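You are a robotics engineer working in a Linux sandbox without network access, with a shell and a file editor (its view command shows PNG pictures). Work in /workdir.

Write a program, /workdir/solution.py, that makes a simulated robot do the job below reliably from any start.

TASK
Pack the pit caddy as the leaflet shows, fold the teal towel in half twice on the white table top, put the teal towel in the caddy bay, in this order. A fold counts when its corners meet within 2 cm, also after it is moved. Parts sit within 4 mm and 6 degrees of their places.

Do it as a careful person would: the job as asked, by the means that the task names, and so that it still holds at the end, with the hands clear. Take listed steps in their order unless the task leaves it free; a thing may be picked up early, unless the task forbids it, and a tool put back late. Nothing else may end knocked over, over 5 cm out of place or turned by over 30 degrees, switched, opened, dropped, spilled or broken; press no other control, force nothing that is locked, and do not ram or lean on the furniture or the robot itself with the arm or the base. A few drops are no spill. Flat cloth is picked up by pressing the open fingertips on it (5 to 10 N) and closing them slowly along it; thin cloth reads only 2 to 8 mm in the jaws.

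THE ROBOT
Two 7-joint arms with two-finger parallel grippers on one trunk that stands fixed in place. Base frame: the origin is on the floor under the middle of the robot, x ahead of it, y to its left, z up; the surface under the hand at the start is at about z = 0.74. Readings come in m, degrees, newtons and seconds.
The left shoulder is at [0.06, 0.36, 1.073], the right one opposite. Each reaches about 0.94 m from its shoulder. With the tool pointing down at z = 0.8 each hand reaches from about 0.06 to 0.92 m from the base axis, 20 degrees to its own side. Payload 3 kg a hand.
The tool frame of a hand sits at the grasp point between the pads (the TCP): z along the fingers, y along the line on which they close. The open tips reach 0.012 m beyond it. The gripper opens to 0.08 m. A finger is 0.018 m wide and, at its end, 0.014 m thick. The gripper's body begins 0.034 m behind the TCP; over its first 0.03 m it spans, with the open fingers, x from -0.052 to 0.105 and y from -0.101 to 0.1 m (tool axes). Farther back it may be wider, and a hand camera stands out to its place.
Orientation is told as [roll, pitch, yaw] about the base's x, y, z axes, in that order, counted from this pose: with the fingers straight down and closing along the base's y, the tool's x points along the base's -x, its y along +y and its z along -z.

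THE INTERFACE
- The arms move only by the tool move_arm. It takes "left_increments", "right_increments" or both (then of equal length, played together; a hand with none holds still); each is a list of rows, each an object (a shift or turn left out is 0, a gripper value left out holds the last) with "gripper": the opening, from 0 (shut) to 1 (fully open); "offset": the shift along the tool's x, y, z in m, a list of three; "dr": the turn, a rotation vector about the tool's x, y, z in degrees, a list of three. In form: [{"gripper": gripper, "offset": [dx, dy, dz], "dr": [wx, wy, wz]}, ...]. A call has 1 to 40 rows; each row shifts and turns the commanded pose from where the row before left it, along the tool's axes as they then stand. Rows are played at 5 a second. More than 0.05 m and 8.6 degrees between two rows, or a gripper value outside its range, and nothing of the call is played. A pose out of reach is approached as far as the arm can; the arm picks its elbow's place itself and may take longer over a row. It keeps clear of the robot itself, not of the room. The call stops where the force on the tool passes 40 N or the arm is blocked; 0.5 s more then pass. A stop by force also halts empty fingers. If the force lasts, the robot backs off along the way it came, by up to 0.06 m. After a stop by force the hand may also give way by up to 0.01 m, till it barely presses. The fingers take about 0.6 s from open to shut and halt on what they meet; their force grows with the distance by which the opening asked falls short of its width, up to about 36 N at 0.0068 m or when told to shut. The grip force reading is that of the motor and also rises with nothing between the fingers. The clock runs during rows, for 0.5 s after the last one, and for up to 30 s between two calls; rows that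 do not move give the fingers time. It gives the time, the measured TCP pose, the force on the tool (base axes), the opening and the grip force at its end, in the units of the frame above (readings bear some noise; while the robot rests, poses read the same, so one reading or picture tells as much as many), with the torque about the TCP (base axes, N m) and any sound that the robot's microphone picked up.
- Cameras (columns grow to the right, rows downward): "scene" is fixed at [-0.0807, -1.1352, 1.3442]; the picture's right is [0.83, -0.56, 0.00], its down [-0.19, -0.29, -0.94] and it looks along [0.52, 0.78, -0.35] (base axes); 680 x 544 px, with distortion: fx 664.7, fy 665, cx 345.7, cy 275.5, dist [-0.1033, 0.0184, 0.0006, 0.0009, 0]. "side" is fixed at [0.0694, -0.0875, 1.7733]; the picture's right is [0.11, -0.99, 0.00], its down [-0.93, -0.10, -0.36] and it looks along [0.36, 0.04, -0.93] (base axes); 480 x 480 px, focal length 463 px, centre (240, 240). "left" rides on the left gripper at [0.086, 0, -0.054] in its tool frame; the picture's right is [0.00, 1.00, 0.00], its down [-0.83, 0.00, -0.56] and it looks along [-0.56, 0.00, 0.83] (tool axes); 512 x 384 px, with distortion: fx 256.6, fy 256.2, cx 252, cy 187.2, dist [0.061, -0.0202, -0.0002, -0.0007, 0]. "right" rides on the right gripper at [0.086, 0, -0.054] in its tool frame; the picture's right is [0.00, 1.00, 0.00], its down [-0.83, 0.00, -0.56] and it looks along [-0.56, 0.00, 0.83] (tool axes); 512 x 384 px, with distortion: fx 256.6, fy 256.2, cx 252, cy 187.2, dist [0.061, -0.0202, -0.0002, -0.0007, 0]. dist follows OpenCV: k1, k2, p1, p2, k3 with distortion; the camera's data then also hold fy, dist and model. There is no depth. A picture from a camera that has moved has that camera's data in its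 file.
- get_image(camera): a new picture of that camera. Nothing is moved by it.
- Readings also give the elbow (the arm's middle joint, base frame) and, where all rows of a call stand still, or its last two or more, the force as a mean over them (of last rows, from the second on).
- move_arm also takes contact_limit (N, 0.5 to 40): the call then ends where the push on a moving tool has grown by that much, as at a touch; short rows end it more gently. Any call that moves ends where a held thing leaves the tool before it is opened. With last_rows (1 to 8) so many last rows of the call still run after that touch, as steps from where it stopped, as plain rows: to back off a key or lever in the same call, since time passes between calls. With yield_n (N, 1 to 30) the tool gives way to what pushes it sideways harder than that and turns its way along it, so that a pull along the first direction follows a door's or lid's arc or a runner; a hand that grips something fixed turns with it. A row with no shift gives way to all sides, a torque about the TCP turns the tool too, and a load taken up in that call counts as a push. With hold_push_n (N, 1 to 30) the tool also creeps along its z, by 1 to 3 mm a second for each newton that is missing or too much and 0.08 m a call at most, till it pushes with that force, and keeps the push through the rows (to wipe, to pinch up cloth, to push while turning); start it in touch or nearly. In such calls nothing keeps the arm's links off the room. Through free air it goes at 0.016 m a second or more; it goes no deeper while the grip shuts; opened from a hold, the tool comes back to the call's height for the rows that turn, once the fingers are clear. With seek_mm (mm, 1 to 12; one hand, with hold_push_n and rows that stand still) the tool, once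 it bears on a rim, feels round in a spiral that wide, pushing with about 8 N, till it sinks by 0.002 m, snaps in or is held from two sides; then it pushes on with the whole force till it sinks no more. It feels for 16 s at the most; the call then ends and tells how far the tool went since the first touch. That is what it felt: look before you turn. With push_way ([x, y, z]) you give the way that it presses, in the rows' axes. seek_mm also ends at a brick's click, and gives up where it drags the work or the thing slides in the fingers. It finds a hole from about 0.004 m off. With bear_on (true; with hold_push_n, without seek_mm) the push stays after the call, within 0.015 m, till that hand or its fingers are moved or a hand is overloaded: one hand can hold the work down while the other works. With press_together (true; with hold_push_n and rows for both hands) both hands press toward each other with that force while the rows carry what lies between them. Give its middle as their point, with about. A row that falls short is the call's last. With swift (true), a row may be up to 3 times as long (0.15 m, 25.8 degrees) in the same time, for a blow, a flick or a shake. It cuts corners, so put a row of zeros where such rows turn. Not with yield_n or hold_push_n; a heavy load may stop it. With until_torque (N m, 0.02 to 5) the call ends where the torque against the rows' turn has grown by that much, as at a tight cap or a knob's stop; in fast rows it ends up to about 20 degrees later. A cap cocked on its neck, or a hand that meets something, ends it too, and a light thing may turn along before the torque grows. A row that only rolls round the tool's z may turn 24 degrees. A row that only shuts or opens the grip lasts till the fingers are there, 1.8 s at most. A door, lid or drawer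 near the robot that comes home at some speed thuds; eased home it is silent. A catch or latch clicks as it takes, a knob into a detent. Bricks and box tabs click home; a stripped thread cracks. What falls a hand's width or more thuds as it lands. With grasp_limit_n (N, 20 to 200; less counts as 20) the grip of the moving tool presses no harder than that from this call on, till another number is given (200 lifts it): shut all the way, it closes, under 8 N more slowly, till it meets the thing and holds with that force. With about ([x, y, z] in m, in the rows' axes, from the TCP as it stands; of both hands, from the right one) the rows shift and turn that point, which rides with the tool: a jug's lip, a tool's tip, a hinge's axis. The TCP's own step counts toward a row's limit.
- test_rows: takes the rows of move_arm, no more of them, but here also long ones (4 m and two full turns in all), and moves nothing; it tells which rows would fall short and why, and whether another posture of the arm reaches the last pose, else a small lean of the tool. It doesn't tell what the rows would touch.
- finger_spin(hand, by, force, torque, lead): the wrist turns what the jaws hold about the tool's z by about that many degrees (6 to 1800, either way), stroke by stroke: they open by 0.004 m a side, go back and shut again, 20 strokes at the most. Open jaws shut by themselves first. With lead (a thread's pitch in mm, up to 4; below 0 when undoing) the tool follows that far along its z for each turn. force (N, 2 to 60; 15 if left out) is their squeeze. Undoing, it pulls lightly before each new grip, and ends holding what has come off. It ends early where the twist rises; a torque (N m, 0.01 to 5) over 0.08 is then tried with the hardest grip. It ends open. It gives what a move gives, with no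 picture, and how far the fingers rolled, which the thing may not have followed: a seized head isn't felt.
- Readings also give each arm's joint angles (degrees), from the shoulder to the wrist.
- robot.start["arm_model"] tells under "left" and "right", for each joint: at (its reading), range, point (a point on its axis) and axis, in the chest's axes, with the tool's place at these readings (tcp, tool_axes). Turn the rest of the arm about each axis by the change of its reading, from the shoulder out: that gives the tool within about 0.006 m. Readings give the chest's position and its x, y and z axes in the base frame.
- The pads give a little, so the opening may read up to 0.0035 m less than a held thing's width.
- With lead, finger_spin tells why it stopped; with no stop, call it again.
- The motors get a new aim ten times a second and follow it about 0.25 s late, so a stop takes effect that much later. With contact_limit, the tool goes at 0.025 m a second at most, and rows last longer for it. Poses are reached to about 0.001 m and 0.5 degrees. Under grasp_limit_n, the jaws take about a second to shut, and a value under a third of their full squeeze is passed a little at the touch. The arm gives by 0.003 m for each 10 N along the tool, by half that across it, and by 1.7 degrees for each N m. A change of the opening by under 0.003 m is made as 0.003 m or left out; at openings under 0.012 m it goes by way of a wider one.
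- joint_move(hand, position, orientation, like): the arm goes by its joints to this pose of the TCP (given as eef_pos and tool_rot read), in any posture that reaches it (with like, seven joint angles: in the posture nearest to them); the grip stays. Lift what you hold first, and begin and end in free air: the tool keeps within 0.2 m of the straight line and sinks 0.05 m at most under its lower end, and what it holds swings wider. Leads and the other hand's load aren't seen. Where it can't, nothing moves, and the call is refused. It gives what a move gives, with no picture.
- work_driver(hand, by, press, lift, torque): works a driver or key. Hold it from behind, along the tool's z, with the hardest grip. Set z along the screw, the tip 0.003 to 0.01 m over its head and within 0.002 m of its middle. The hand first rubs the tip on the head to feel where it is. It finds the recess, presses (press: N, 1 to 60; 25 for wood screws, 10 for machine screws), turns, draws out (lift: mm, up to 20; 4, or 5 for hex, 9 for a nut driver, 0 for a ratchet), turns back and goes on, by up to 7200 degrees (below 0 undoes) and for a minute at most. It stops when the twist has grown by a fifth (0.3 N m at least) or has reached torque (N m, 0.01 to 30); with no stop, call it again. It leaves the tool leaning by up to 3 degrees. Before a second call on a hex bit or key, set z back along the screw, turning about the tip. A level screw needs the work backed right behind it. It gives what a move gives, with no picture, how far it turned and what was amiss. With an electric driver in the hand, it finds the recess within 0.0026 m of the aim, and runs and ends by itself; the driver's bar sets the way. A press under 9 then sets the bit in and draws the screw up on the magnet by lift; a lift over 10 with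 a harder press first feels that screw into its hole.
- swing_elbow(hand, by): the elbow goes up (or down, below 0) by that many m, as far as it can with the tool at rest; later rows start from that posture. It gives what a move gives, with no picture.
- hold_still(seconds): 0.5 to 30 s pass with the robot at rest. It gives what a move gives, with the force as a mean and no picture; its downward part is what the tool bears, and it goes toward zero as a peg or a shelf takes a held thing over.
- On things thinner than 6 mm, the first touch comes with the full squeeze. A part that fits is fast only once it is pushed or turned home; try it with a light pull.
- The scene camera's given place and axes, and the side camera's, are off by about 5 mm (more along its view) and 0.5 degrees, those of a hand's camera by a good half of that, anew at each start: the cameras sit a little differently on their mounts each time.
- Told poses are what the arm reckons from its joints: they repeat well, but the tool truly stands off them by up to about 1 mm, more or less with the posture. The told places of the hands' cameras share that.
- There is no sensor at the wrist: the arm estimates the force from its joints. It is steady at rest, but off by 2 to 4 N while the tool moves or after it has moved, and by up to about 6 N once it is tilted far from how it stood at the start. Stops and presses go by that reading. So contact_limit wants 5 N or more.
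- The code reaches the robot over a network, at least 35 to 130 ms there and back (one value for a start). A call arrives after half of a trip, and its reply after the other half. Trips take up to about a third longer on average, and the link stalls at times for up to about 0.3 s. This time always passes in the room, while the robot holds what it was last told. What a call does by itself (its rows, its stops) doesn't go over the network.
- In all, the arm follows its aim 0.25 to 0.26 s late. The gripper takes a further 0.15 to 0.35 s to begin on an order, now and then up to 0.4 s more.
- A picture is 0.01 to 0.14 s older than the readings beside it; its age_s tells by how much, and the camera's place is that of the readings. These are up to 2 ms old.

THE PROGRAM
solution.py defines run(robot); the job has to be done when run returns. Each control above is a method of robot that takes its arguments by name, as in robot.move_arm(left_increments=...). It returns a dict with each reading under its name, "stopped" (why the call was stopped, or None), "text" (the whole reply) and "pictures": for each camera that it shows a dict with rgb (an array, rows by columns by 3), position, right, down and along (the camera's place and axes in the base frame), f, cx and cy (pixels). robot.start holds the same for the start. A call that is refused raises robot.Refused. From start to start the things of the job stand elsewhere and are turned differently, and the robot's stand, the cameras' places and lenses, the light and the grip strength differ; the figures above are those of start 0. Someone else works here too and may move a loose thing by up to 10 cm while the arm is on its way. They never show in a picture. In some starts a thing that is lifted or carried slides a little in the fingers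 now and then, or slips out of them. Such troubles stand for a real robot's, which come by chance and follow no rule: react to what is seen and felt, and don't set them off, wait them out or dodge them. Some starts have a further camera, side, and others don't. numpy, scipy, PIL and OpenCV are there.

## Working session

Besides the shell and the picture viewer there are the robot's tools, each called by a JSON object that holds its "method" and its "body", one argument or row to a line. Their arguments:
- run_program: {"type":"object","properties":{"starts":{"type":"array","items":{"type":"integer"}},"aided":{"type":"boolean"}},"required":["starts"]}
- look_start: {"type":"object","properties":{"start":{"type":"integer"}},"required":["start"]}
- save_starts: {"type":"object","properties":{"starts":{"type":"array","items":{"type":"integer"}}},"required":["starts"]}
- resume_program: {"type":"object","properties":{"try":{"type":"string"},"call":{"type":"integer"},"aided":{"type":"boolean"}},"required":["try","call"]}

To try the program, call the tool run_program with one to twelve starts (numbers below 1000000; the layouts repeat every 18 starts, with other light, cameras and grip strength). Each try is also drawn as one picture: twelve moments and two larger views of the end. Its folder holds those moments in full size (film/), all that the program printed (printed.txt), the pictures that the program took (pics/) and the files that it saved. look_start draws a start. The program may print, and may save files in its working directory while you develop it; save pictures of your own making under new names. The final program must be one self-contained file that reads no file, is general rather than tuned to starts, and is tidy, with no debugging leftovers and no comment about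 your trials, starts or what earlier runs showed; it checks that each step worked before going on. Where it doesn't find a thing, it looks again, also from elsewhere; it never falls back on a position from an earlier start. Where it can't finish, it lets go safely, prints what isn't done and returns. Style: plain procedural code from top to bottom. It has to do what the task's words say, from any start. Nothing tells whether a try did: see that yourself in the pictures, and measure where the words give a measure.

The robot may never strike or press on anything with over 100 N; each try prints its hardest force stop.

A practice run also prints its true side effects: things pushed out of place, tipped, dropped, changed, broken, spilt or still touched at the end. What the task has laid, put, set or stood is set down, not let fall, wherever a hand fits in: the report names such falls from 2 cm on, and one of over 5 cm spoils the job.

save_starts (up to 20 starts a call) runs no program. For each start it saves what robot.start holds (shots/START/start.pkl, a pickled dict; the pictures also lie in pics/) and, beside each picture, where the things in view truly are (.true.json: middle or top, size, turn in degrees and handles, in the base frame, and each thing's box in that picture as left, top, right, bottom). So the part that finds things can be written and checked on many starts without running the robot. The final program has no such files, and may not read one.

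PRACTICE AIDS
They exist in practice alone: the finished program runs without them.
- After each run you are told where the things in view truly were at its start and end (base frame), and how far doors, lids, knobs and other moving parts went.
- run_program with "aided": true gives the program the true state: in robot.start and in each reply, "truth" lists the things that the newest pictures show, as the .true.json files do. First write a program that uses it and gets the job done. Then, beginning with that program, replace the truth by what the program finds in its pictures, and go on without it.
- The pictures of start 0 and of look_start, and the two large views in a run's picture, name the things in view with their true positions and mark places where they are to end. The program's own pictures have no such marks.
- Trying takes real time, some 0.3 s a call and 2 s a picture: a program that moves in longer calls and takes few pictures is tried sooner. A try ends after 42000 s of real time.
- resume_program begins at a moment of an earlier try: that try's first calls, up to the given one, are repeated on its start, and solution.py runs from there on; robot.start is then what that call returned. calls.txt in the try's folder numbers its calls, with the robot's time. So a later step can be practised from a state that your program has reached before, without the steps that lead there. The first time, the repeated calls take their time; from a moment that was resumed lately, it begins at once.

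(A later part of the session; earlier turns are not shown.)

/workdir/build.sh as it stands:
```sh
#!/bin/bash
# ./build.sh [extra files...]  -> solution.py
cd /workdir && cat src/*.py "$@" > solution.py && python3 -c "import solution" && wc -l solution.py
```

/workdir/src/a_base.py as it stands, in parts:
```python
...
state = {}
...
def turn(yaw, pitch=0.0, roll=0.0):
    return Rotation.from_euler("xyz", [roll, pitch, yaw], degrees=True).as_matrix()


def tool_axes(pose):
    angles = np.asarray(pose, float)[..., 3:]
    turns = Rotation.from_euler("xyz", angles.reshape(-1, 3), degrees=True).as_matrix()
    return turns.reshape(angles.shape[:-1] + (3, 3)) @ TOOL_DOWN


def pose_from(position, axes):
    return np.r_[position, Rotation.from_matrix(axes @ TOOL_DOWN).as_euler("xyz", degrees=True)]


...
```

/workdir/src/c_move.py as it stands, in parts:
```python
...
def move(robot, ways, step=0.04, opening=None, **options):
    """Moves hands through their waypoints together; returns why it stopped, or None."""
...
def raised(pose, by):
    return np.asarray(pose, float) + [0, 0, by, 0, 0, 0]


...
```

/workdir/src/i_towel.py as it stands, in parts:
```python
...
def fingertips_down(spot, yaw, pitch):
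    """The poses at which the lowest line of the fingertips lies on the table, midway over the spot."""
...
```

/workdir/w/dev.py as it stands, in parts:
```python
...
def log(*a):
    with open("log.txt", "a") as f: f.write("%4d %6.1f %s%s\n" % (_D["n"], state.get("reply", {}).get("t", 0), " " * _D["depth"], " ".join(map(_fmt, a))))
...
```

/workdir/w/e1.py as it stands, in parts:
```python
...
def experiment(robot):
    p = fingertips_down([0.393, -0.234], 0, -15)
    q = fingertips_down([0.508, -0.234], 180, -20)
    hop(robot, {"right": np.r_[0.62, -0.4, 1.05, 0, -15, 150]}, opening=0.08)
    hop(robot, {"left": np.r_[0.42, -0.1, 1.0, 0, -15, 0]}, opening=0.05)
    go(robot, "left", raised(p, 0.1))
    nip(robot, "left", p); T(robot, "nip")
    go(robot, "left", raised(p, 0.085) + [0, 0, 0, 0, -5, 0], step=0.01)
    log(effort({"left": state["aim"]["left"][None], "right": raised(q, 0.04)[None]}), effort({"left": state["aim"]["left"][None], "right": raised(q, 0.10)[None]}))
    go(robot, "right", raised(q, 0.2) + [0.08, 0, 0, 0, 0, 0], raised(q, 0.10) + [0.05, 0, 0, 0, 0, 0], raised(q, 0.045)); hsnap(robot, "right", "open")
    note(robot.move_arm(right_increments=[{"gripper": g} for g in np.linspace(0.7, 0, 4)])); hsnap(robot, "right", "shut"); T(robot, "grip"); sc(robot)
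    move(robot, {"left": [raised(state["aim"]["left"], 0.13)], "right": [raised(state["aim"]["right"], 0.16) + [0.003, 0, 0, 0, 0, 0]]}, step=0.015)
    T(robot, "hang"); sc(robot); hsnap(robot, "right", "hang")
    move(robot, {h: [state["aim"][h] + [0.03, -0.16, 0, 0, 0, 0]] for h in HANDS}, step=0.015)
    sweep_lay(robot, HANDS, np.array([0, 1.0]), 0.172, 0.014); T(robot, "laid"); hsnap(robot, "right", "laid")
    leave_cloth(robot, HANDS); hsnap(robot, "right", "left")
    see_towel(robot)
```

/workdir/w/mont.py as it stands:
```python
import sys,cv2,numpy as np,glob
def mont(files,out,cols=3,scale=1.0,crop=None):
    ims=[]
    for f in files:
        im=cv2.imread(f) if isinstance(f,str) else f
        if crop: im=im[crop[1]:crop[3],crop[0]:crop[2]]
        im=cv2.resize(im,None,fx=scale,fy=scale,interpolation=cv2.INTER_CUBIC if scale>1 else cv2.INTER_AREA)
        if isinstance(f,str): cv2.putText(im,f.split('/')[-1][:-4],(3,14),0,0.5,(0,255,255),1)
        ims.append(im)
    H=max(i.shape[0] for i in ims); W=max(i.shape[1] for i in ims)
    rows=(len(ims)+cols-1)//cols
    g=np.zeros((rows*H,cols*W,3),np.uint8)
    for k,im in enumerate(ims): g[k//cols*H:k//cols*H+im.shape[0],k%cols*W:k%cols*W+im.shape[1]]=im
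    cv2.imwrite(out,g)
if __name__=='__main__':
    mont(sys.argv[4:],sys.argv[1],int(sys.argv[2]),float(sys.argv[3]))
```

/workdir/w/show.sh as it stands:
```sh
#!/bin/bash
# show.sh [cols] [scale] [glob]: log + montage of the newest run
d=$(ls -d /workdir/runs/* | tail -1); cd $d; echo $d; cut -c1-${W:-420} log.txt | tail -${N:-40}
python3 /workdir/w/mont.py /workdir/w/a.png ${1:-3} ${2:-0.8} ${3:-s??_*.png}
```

{"method": "resume_program", "body": {
  "try": "038_start0",
  "call": 665,
  "aided": true
}}

```text
start 0: the program ran to its end; ended at 1119 s after 32 calls; force stops 0; side effects: none; picture: runs/043_start0/film.png
truly, at the start (base frame, m): white dish wheel middle [0.401, -0.104, 0.752], turned -163.0 degrees; white dish wheel middle [0.381, -0.009, 0.752], turned -73.0 degrees; white dish wheel middle [0.522, -0.069, 0.752], turned 60.0 degrees; white dish wheel middle [0.614, -0.023, 0.752], turned -75.0 degrees; red oil bottle middle [0.305, -0.12, 0.784], turned 99.0 degrees; yellow oil bottle middle [0.663, 0.083, 0.784], turned 179.0 degrees; green oil bottle middle [0.4, -0.232, 0.784], turned -148.0 degrees; purple oil bottle middle [0.53, -0.155, 0.784], turned -168.0 degrees; short race pack middle [0.52, -0.224, 0.788], turned -136.0 degrees; short race pack middle [0.629, -0.112, 0.788], turned -123.0 degrees; teal towel middle [0.697, -0.257, 0.759], its own corners [[0.663, -0.213, 0.744], [0.61, -0.301, 0.741], [0.785, -0.3, 0.741], [0.756, -0.135, 0.741]], 24% lying open; white table top top [0.6, -0.25, 0.74], turned -90.0 degrees; caddy bay top [0.408, 0.18, 0.744], turned -90.0 degrees; leaflet middle [0.795, 0.13, 0.873], turned -88.0 degrees; pit caddy middle [0.46, 0.18, 0.799], turned -90.0 degrees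; yellow club t-shirt middle [0.475, -0.608, 0.776], its own corners (two of the hem, then the upper outer ends) [[0.396, -0.607, 0.742], [0.468, -0.597, 0.742], [0.522, -0.7, 0.741], [0.42, -0.525, 0.741]], the middle of its top edge [0.556, -0.62, 0.745], 19% lying open
truly, at the end (base frame, m): white dish wheel middle [0.554, 0.269, 0.831], turned 177.0 degrees; white dish wheel middle [0.554, 0.268, 0.756], turned -114.0 degrees; white dish wheel middle [0.553, 0.269, 0.806], turned -73.0 degrees; white dish wheel middle [0.554, 0.268, 0.781], turned 116.0 degrees; red oil bottle middle [0.528, 0.209, 0.788], turned 39.0 degrees; yellow oil bottle middle [0.58, 0.209, 0.788], turned 119.0 degrees; green oil bottle middle [0.528, 0.079, 0.788], turned -116.0 degrees; purple oil bottle middle [0.58, 0.079, 0.788], turned 163.0 degrees; short race pack middle [0.554, 0.122, 0.792], turned 90.0 degrees; short race pack middle [0.554, 0.165, 0.792], turned -90.0 degrees; teal towel middle [0.493, -0.179, 0.746], its own corners [[0.548, -0.271, 0.742], [0.558, -0.263, 0.748], [0.585, -0.241, 0.745], [0.55, -0.269, 0.741]], 27% lying open; white table top top [0.6, -0.25, 0.74], turned -90.0 degrees; caddy bay top [0.408, 0.18, 0.744], turned -90.0 degrees; yellow club t-shirt middle [0.475, -0.608, 0.776], its own corners (two of the hem, then the upper outer ends) [[0.396, -0.607, 0.742], [0.468, -0.597, 0.742], [0.522, -0.7, 0.741], [0.42, -0.525, 0.741]], the middle of its top edge [0.556, -0.62, 0.745], 19% lying open; pit caddy middle [0.46, 0.18, 0.799], turned -90.0 degrees; leaflet middle [0.81, 0.128, 0.873], turned -85.0 degrees
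```

```bash
cd /workdir && d=$(ls -d runs/* | tail -1); grep -v SWING $d/log.txt | cut -c1-230 ; N=0 w/show.sh 4 0.7
```

```text
   5 1066.8  move None [] [l, [ 0.3987 -0.2343  0.7592], [ 0.8 -2.1  0.6], 0.0499]
   6 1068.5  move None [] [l, [ 0.3987 -0.2347  0.7568], [-0.2 -1.7  5.7], 0.0042, [0.28 0.22 0.17], [ -0.4 -15.1   0.3]]
   7 1078.5 nip  left [  0.3986  -0.234    0.7539   0.     -15.       0.    ] -> True 
   8 1078.5 nip [ 0.502 -0.425  0.741  0.504 -0.423  0.741  0.505 -0.047  0.742  0.503 -0.043  0.741] [0.003 0.376 0.005 0.382 0.378 0.38 ] {left:0.0042,right:0.08}
   9 1080.8 1.263 0.9372
  14 1091.1 grip [ 0.5   -0.377  0.741  0.503 -0.372  0.741  0.504 -0.094  0.742  0.501 -0.09   0.741] [0.006 0.278 0.005 0.287 0.283 0.282] {left:0.0042,right:0.0045}
  17 1094.4 hang [ 0.504 -0.226  0.782  0.504 -0.221  0.794  0.523 -0.223  0.799  0.521 -0.214  0.793] [0.013 0.02  0.011 0.024 0.026 0.018] {left:0.0042,right:0.0045}
  20 1094.4 TEXT left hand out of reach, approached as far as the arm can: row 11 (row 11: the arm is stretched; short by 0.011 m and 0.0 degrees)
  22 1104.6 laid [ 0.548 -0.27   0.742  0.559 -0.261  0.748  0.584 -0.241  0.747  0.55  -0.269  0.741] [0.015 0.032 0.044 0.002 0.046 0.014] {left:0.0042,right:0.0045}
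  32 1118.7 TRUE [ 0.548 -0.271  0.742  0.558 -0.263  0.748  0.585 -0.241  0.745  0.55  -0.269  0.741] [0.014 0.035 0.045 0.003 0.048 0.012]
/workdir/runs/043_start0
```

View /workdir/w/a.png

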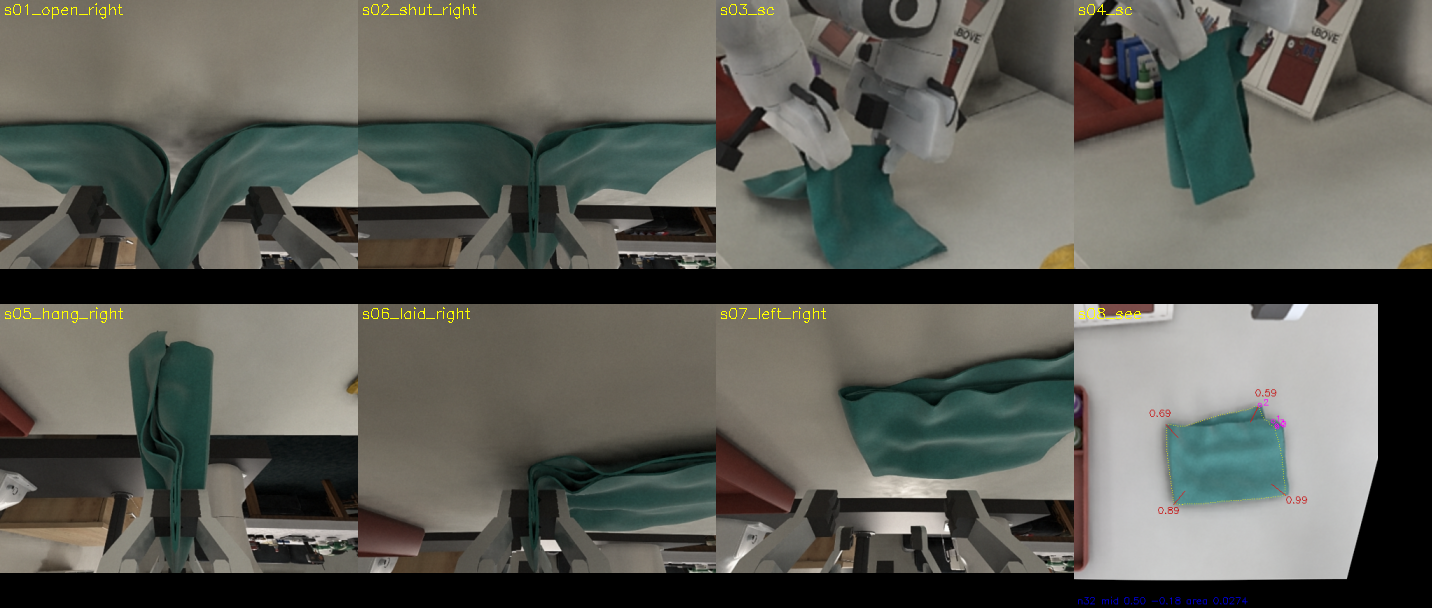

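```bash
cd /workdir && python3 - <<'E'
s=open('w/e1.py').read()
s=s.replace("q = fingertips_down([0.508, -0.234], 180, -20)","q = fingertips_down([0.505, -0.234], 180, -33)")
s=s.replace("raised(q, 0.045))","raised(q, 0.05))")
s=s.replace('''    move(robot, {"left": [raised(state["aim"]["left"], 0.13)], "right": [raised(state["aim"]["right"], 0.16) + [0.003, 0, 0, 0, 0, 0]]}, step=0.015)
''','''    a, b = state["aim"]["left"], state["aim"]["right"]; R = turn(0, -17)
    b2 = pose_from(a[:3] + R @ (b[:3] - a[:3]), R @ tool_axes(b)); b2[5] = b[5]; log(a, b, b2)
    move(robot, {"left": [raised(a, 0.13)], "right": [raised(b2, 0.13)]}, step=0.015)
''')
s=s.replace("[0.03, -0.16, 0, 0, 0, 0]","[0.0, -0.13, 0, 0, 0, 0]")
open('w/e1.py','w').write(s)
E
./build.sh w/dev.py w/exp.py w/e1.py
```

```text
1967 solution.py
```

{"method": "resume_program", "body": {
  "try": "038_start0",
  "call": 665,
  "aided": true
}}

```text
start 0: the program ran to its end; ended at 1126 s after 36 calls; force stops 0; side effects: none; picture: runs/044_start0/film.png
truly, at the start (base frame, m): white dish wheel middle [0.401, -0.104, 0.752], turned -163.0 degrees; white dish wheel middle [0.381, -0.009, 0.752], turned -73.0 degrees; white dish wheel middle [0.522, -0.069, 0.752], turned 60.0 degrees; white dish wheel middle [0.614, -0.023, 0.752], turned -75.0 degrees; red oil bottle middle [0.305, -0.12, 0.784], turned 99.0 degrees; yellow oil bottle middle [0.663, 0.083, 0.784], turned 179.0 degrees; green oil bottle middle [0.4, -0.232, 0.784], turned -148.0 degrees; purple oil bottle middle [0.53, -0.155, 0.784], turned -168.0 degrees; short race pack middle [0.52, -0.224, 0.788], turned -136.0 degrees; short race pack middle [0.629, -0.112, 0.788], turned -123.0 degrees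; teal towel middle [0.697, -0.257, 0.759], its own corners [[0.663, -0.213, 0.744], [0.61, -0.301, 0.741], [0.785, -0.3, 0.741], [0.756, -0.135, 0.741]], 24% lying open; white table top top [0.6, -0.25, 0.74], turned -90.0 degrees; caddy bay top [0.408, 0.18, 0.744], turned -90.0 degrees; leaflet middle [0.795, 0.13, 0.873], turned -88.0 degrees; pit caddy middle [0.46, 0.18, 0.799], turned -90.0 degrees; yellow club t-shirt middle [0.475, -0.608, 0.776], its own corners (two of the hem, then the upper outer ends) [[0.396, -0.607, 0.742], [0.468, -0.597, 0.742], [0.522, -0.7, 0.741], [0.42, -0.525, 0.741]], the middle of its top edge [0.556, -0.62, 0.745], 19% lying open
truly, at the end (base frame, m): white dish wheel middle [0.554, 0.269, 0.831], turned 177.0 degrees; white dish wheel middle [0.554, 0.268, 0.756], turned -114.0 degrees; white dish wheel middle [0.553, 0.269, 0.806], turned -73.0 degrees; white dish wheel middle [0.554, 0.268, 0.781], turned 116.0 degrees; red oil bottle middle [0.528, 0.209, 0.788], turned 39.0 degrees; yellow oil bottle middle [0.58, 0.209, 0.788], turned 119.0 degrees; green oil bottle middle [0.528, 0.079, 0.788], turned -116.0 degrees; purple oil bottle middle [0.58, 0.079, 0.788], turned 163.0 degrees; short race pack middle [0.554, 0.122, 0.792], turned 90.0 degrees; short race pack middle [0.554, 0.165, 0.792], turned -90.0 degrees; teal towel middle [0.469, -0.155, 0.744], its own corners [[0.544, -0.246, 0.742], [0.545, -0.238, 0.743], [0.546, -0.225, 0.742], [0.538, -0.245, 0.742]], 26% lying open; white table top top [0.6, -0.25, 0.74], turned -90.0 degrees; caddy bay top [0.408, 0.18, 0.744], turned -90.0 degrees; yellow club t-shirt middle [0.475, -0.608, 0.776], its own corners (two of the hem, then the upper outer ends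) [[0.396, -0.607, 0.742], [0.468, -0.597, 0.742], [0.522, -0.7, 0.741], [0.42, -0.525, 0.741]], the middle of its top edge [0.556, -0.62, 0.745], 19% lying open; pit caddy middle [0.46, 0.18, 0.799], turned -90.0 degrees; leaflet middle [0.81, 0.128, 0.873], turned -85.0 degrees
```

```bash
cd /workdir && d=$(ls -d runs/* | tail -1); grep -v SWING $d/log.txt | cut -c1-230 | tail -n +4 ; N=0 w/show.sh 4 0.7
```

```text
   8 1078.5 nip [ 0.502 -0.425  0.741  0.504 -0.423  0.741  0.505 -0.047  0.742  0.503 -0.043  0.741] [0.003 0.376 0.005 0.382 0.378 0.38 ] {left:0.0042,right:0.08}
   9 1080.8 0.8605 0.5856
  14 1091.0 grip [ 0.497 -0.384  0.741  0.5   -0.38   0.741  0.501 -0.087  0.742  0.498 -0.082  0.741] [0.005 0.293 0.006 0.302 0.297 0.298] {left:0.0042,right:0.0042}
  15 1091.0 [  0.3985  -0.2343   0.8388   0.2891 -19.9422   0.    ] [  0.5041  -0.2341   0.8051   0.0187 -33.0188 179.9125] [  0.5094  -0.2341   0.8375  -0.0079 -16.0188 179.9125]
  17 1094.1 hang [ 0.526 -0.238  0.778  0.534 -0.233  0.793  0.536 -0.23   0.79   0.528 -0.238  0.782] [0.018 0.005 0.014 0.004 0.018 0.013] {left:0.0042,right:0.0042}
  22 1104.6 laid [ 0.544 -0.246  0.743  0.545 -0.238  0.743  0.546 -0.225  0.742  0.538 -0.245  0.742] [0.008 0.013 0.022 0.006 0.021 0.01 ] {left:0.0042,right:0.0042}
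  27 1108.8 TEXT left hand out of reach, approached as far as the arm can: row 6 (row 6: the arm would meet the other arm; short by 0.004 m and 0.0 degrees)
  36 1125.2 TRUE [ 0.544 -0.246  0.742  0.545 -0.238  0.743  0.546 -0.225  0.742  0.538 -0.245  0.742] [0.008 0.013 0.022 0.006 0.021 0.01 ]
/workdir/runs/044_start0
```

View /workdir/w/a.png

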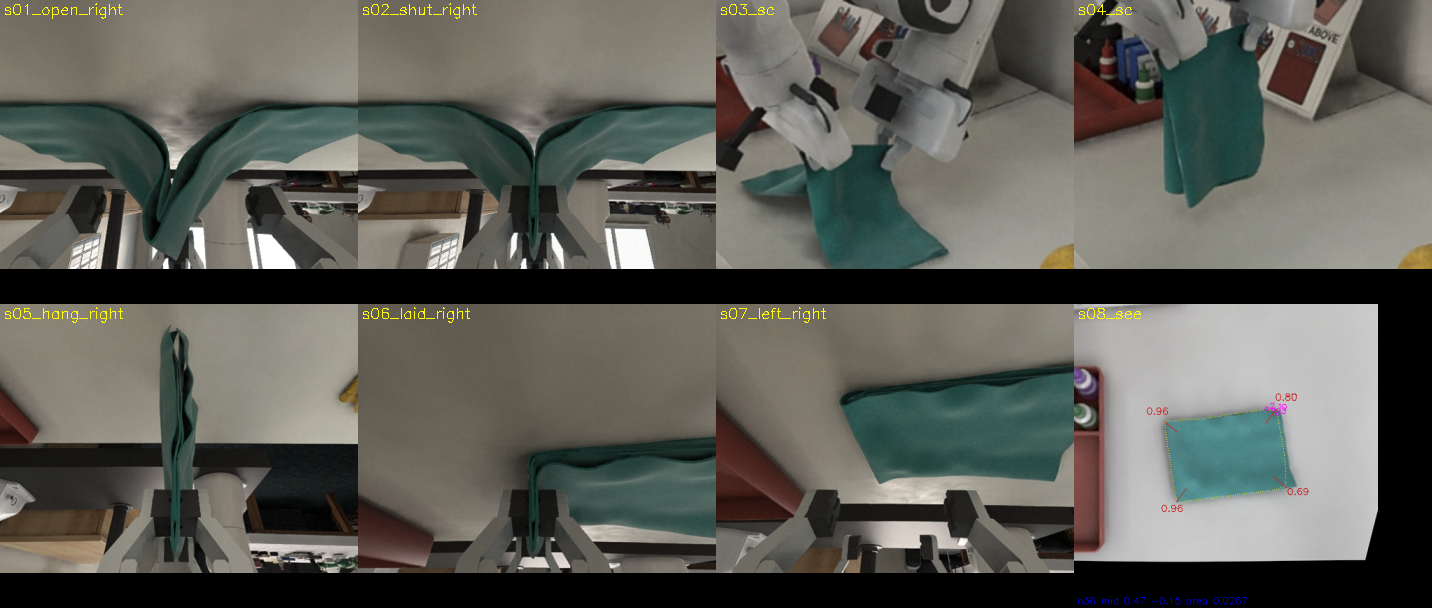

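```bash
cd /workdir && wc -l src/*.py w/exp.py w/e1.py w/dev.py && cat build.sh
```

```text
   78 src/a_base.py
  201 src/b_cam.py
  171 src/c_move.py
  100 src/d_world.py
  274 src/e_find.py
  109 src/f_survey.py
  340 src/g_pack.py
  146 src/h_towel_see.py
  285 src/i_towel.py
   11 src/y_run.py
  124 w/exp.py
   24 w/e1.py
  104 w/dev.py
 1967 total
#!/bin/bash
# ./build.sh [extra files...]  -> solution.py
cd /workdir && cat src/*.py "$@" > solution.py && python3 -c "import solution" && wc -l solution.py
```

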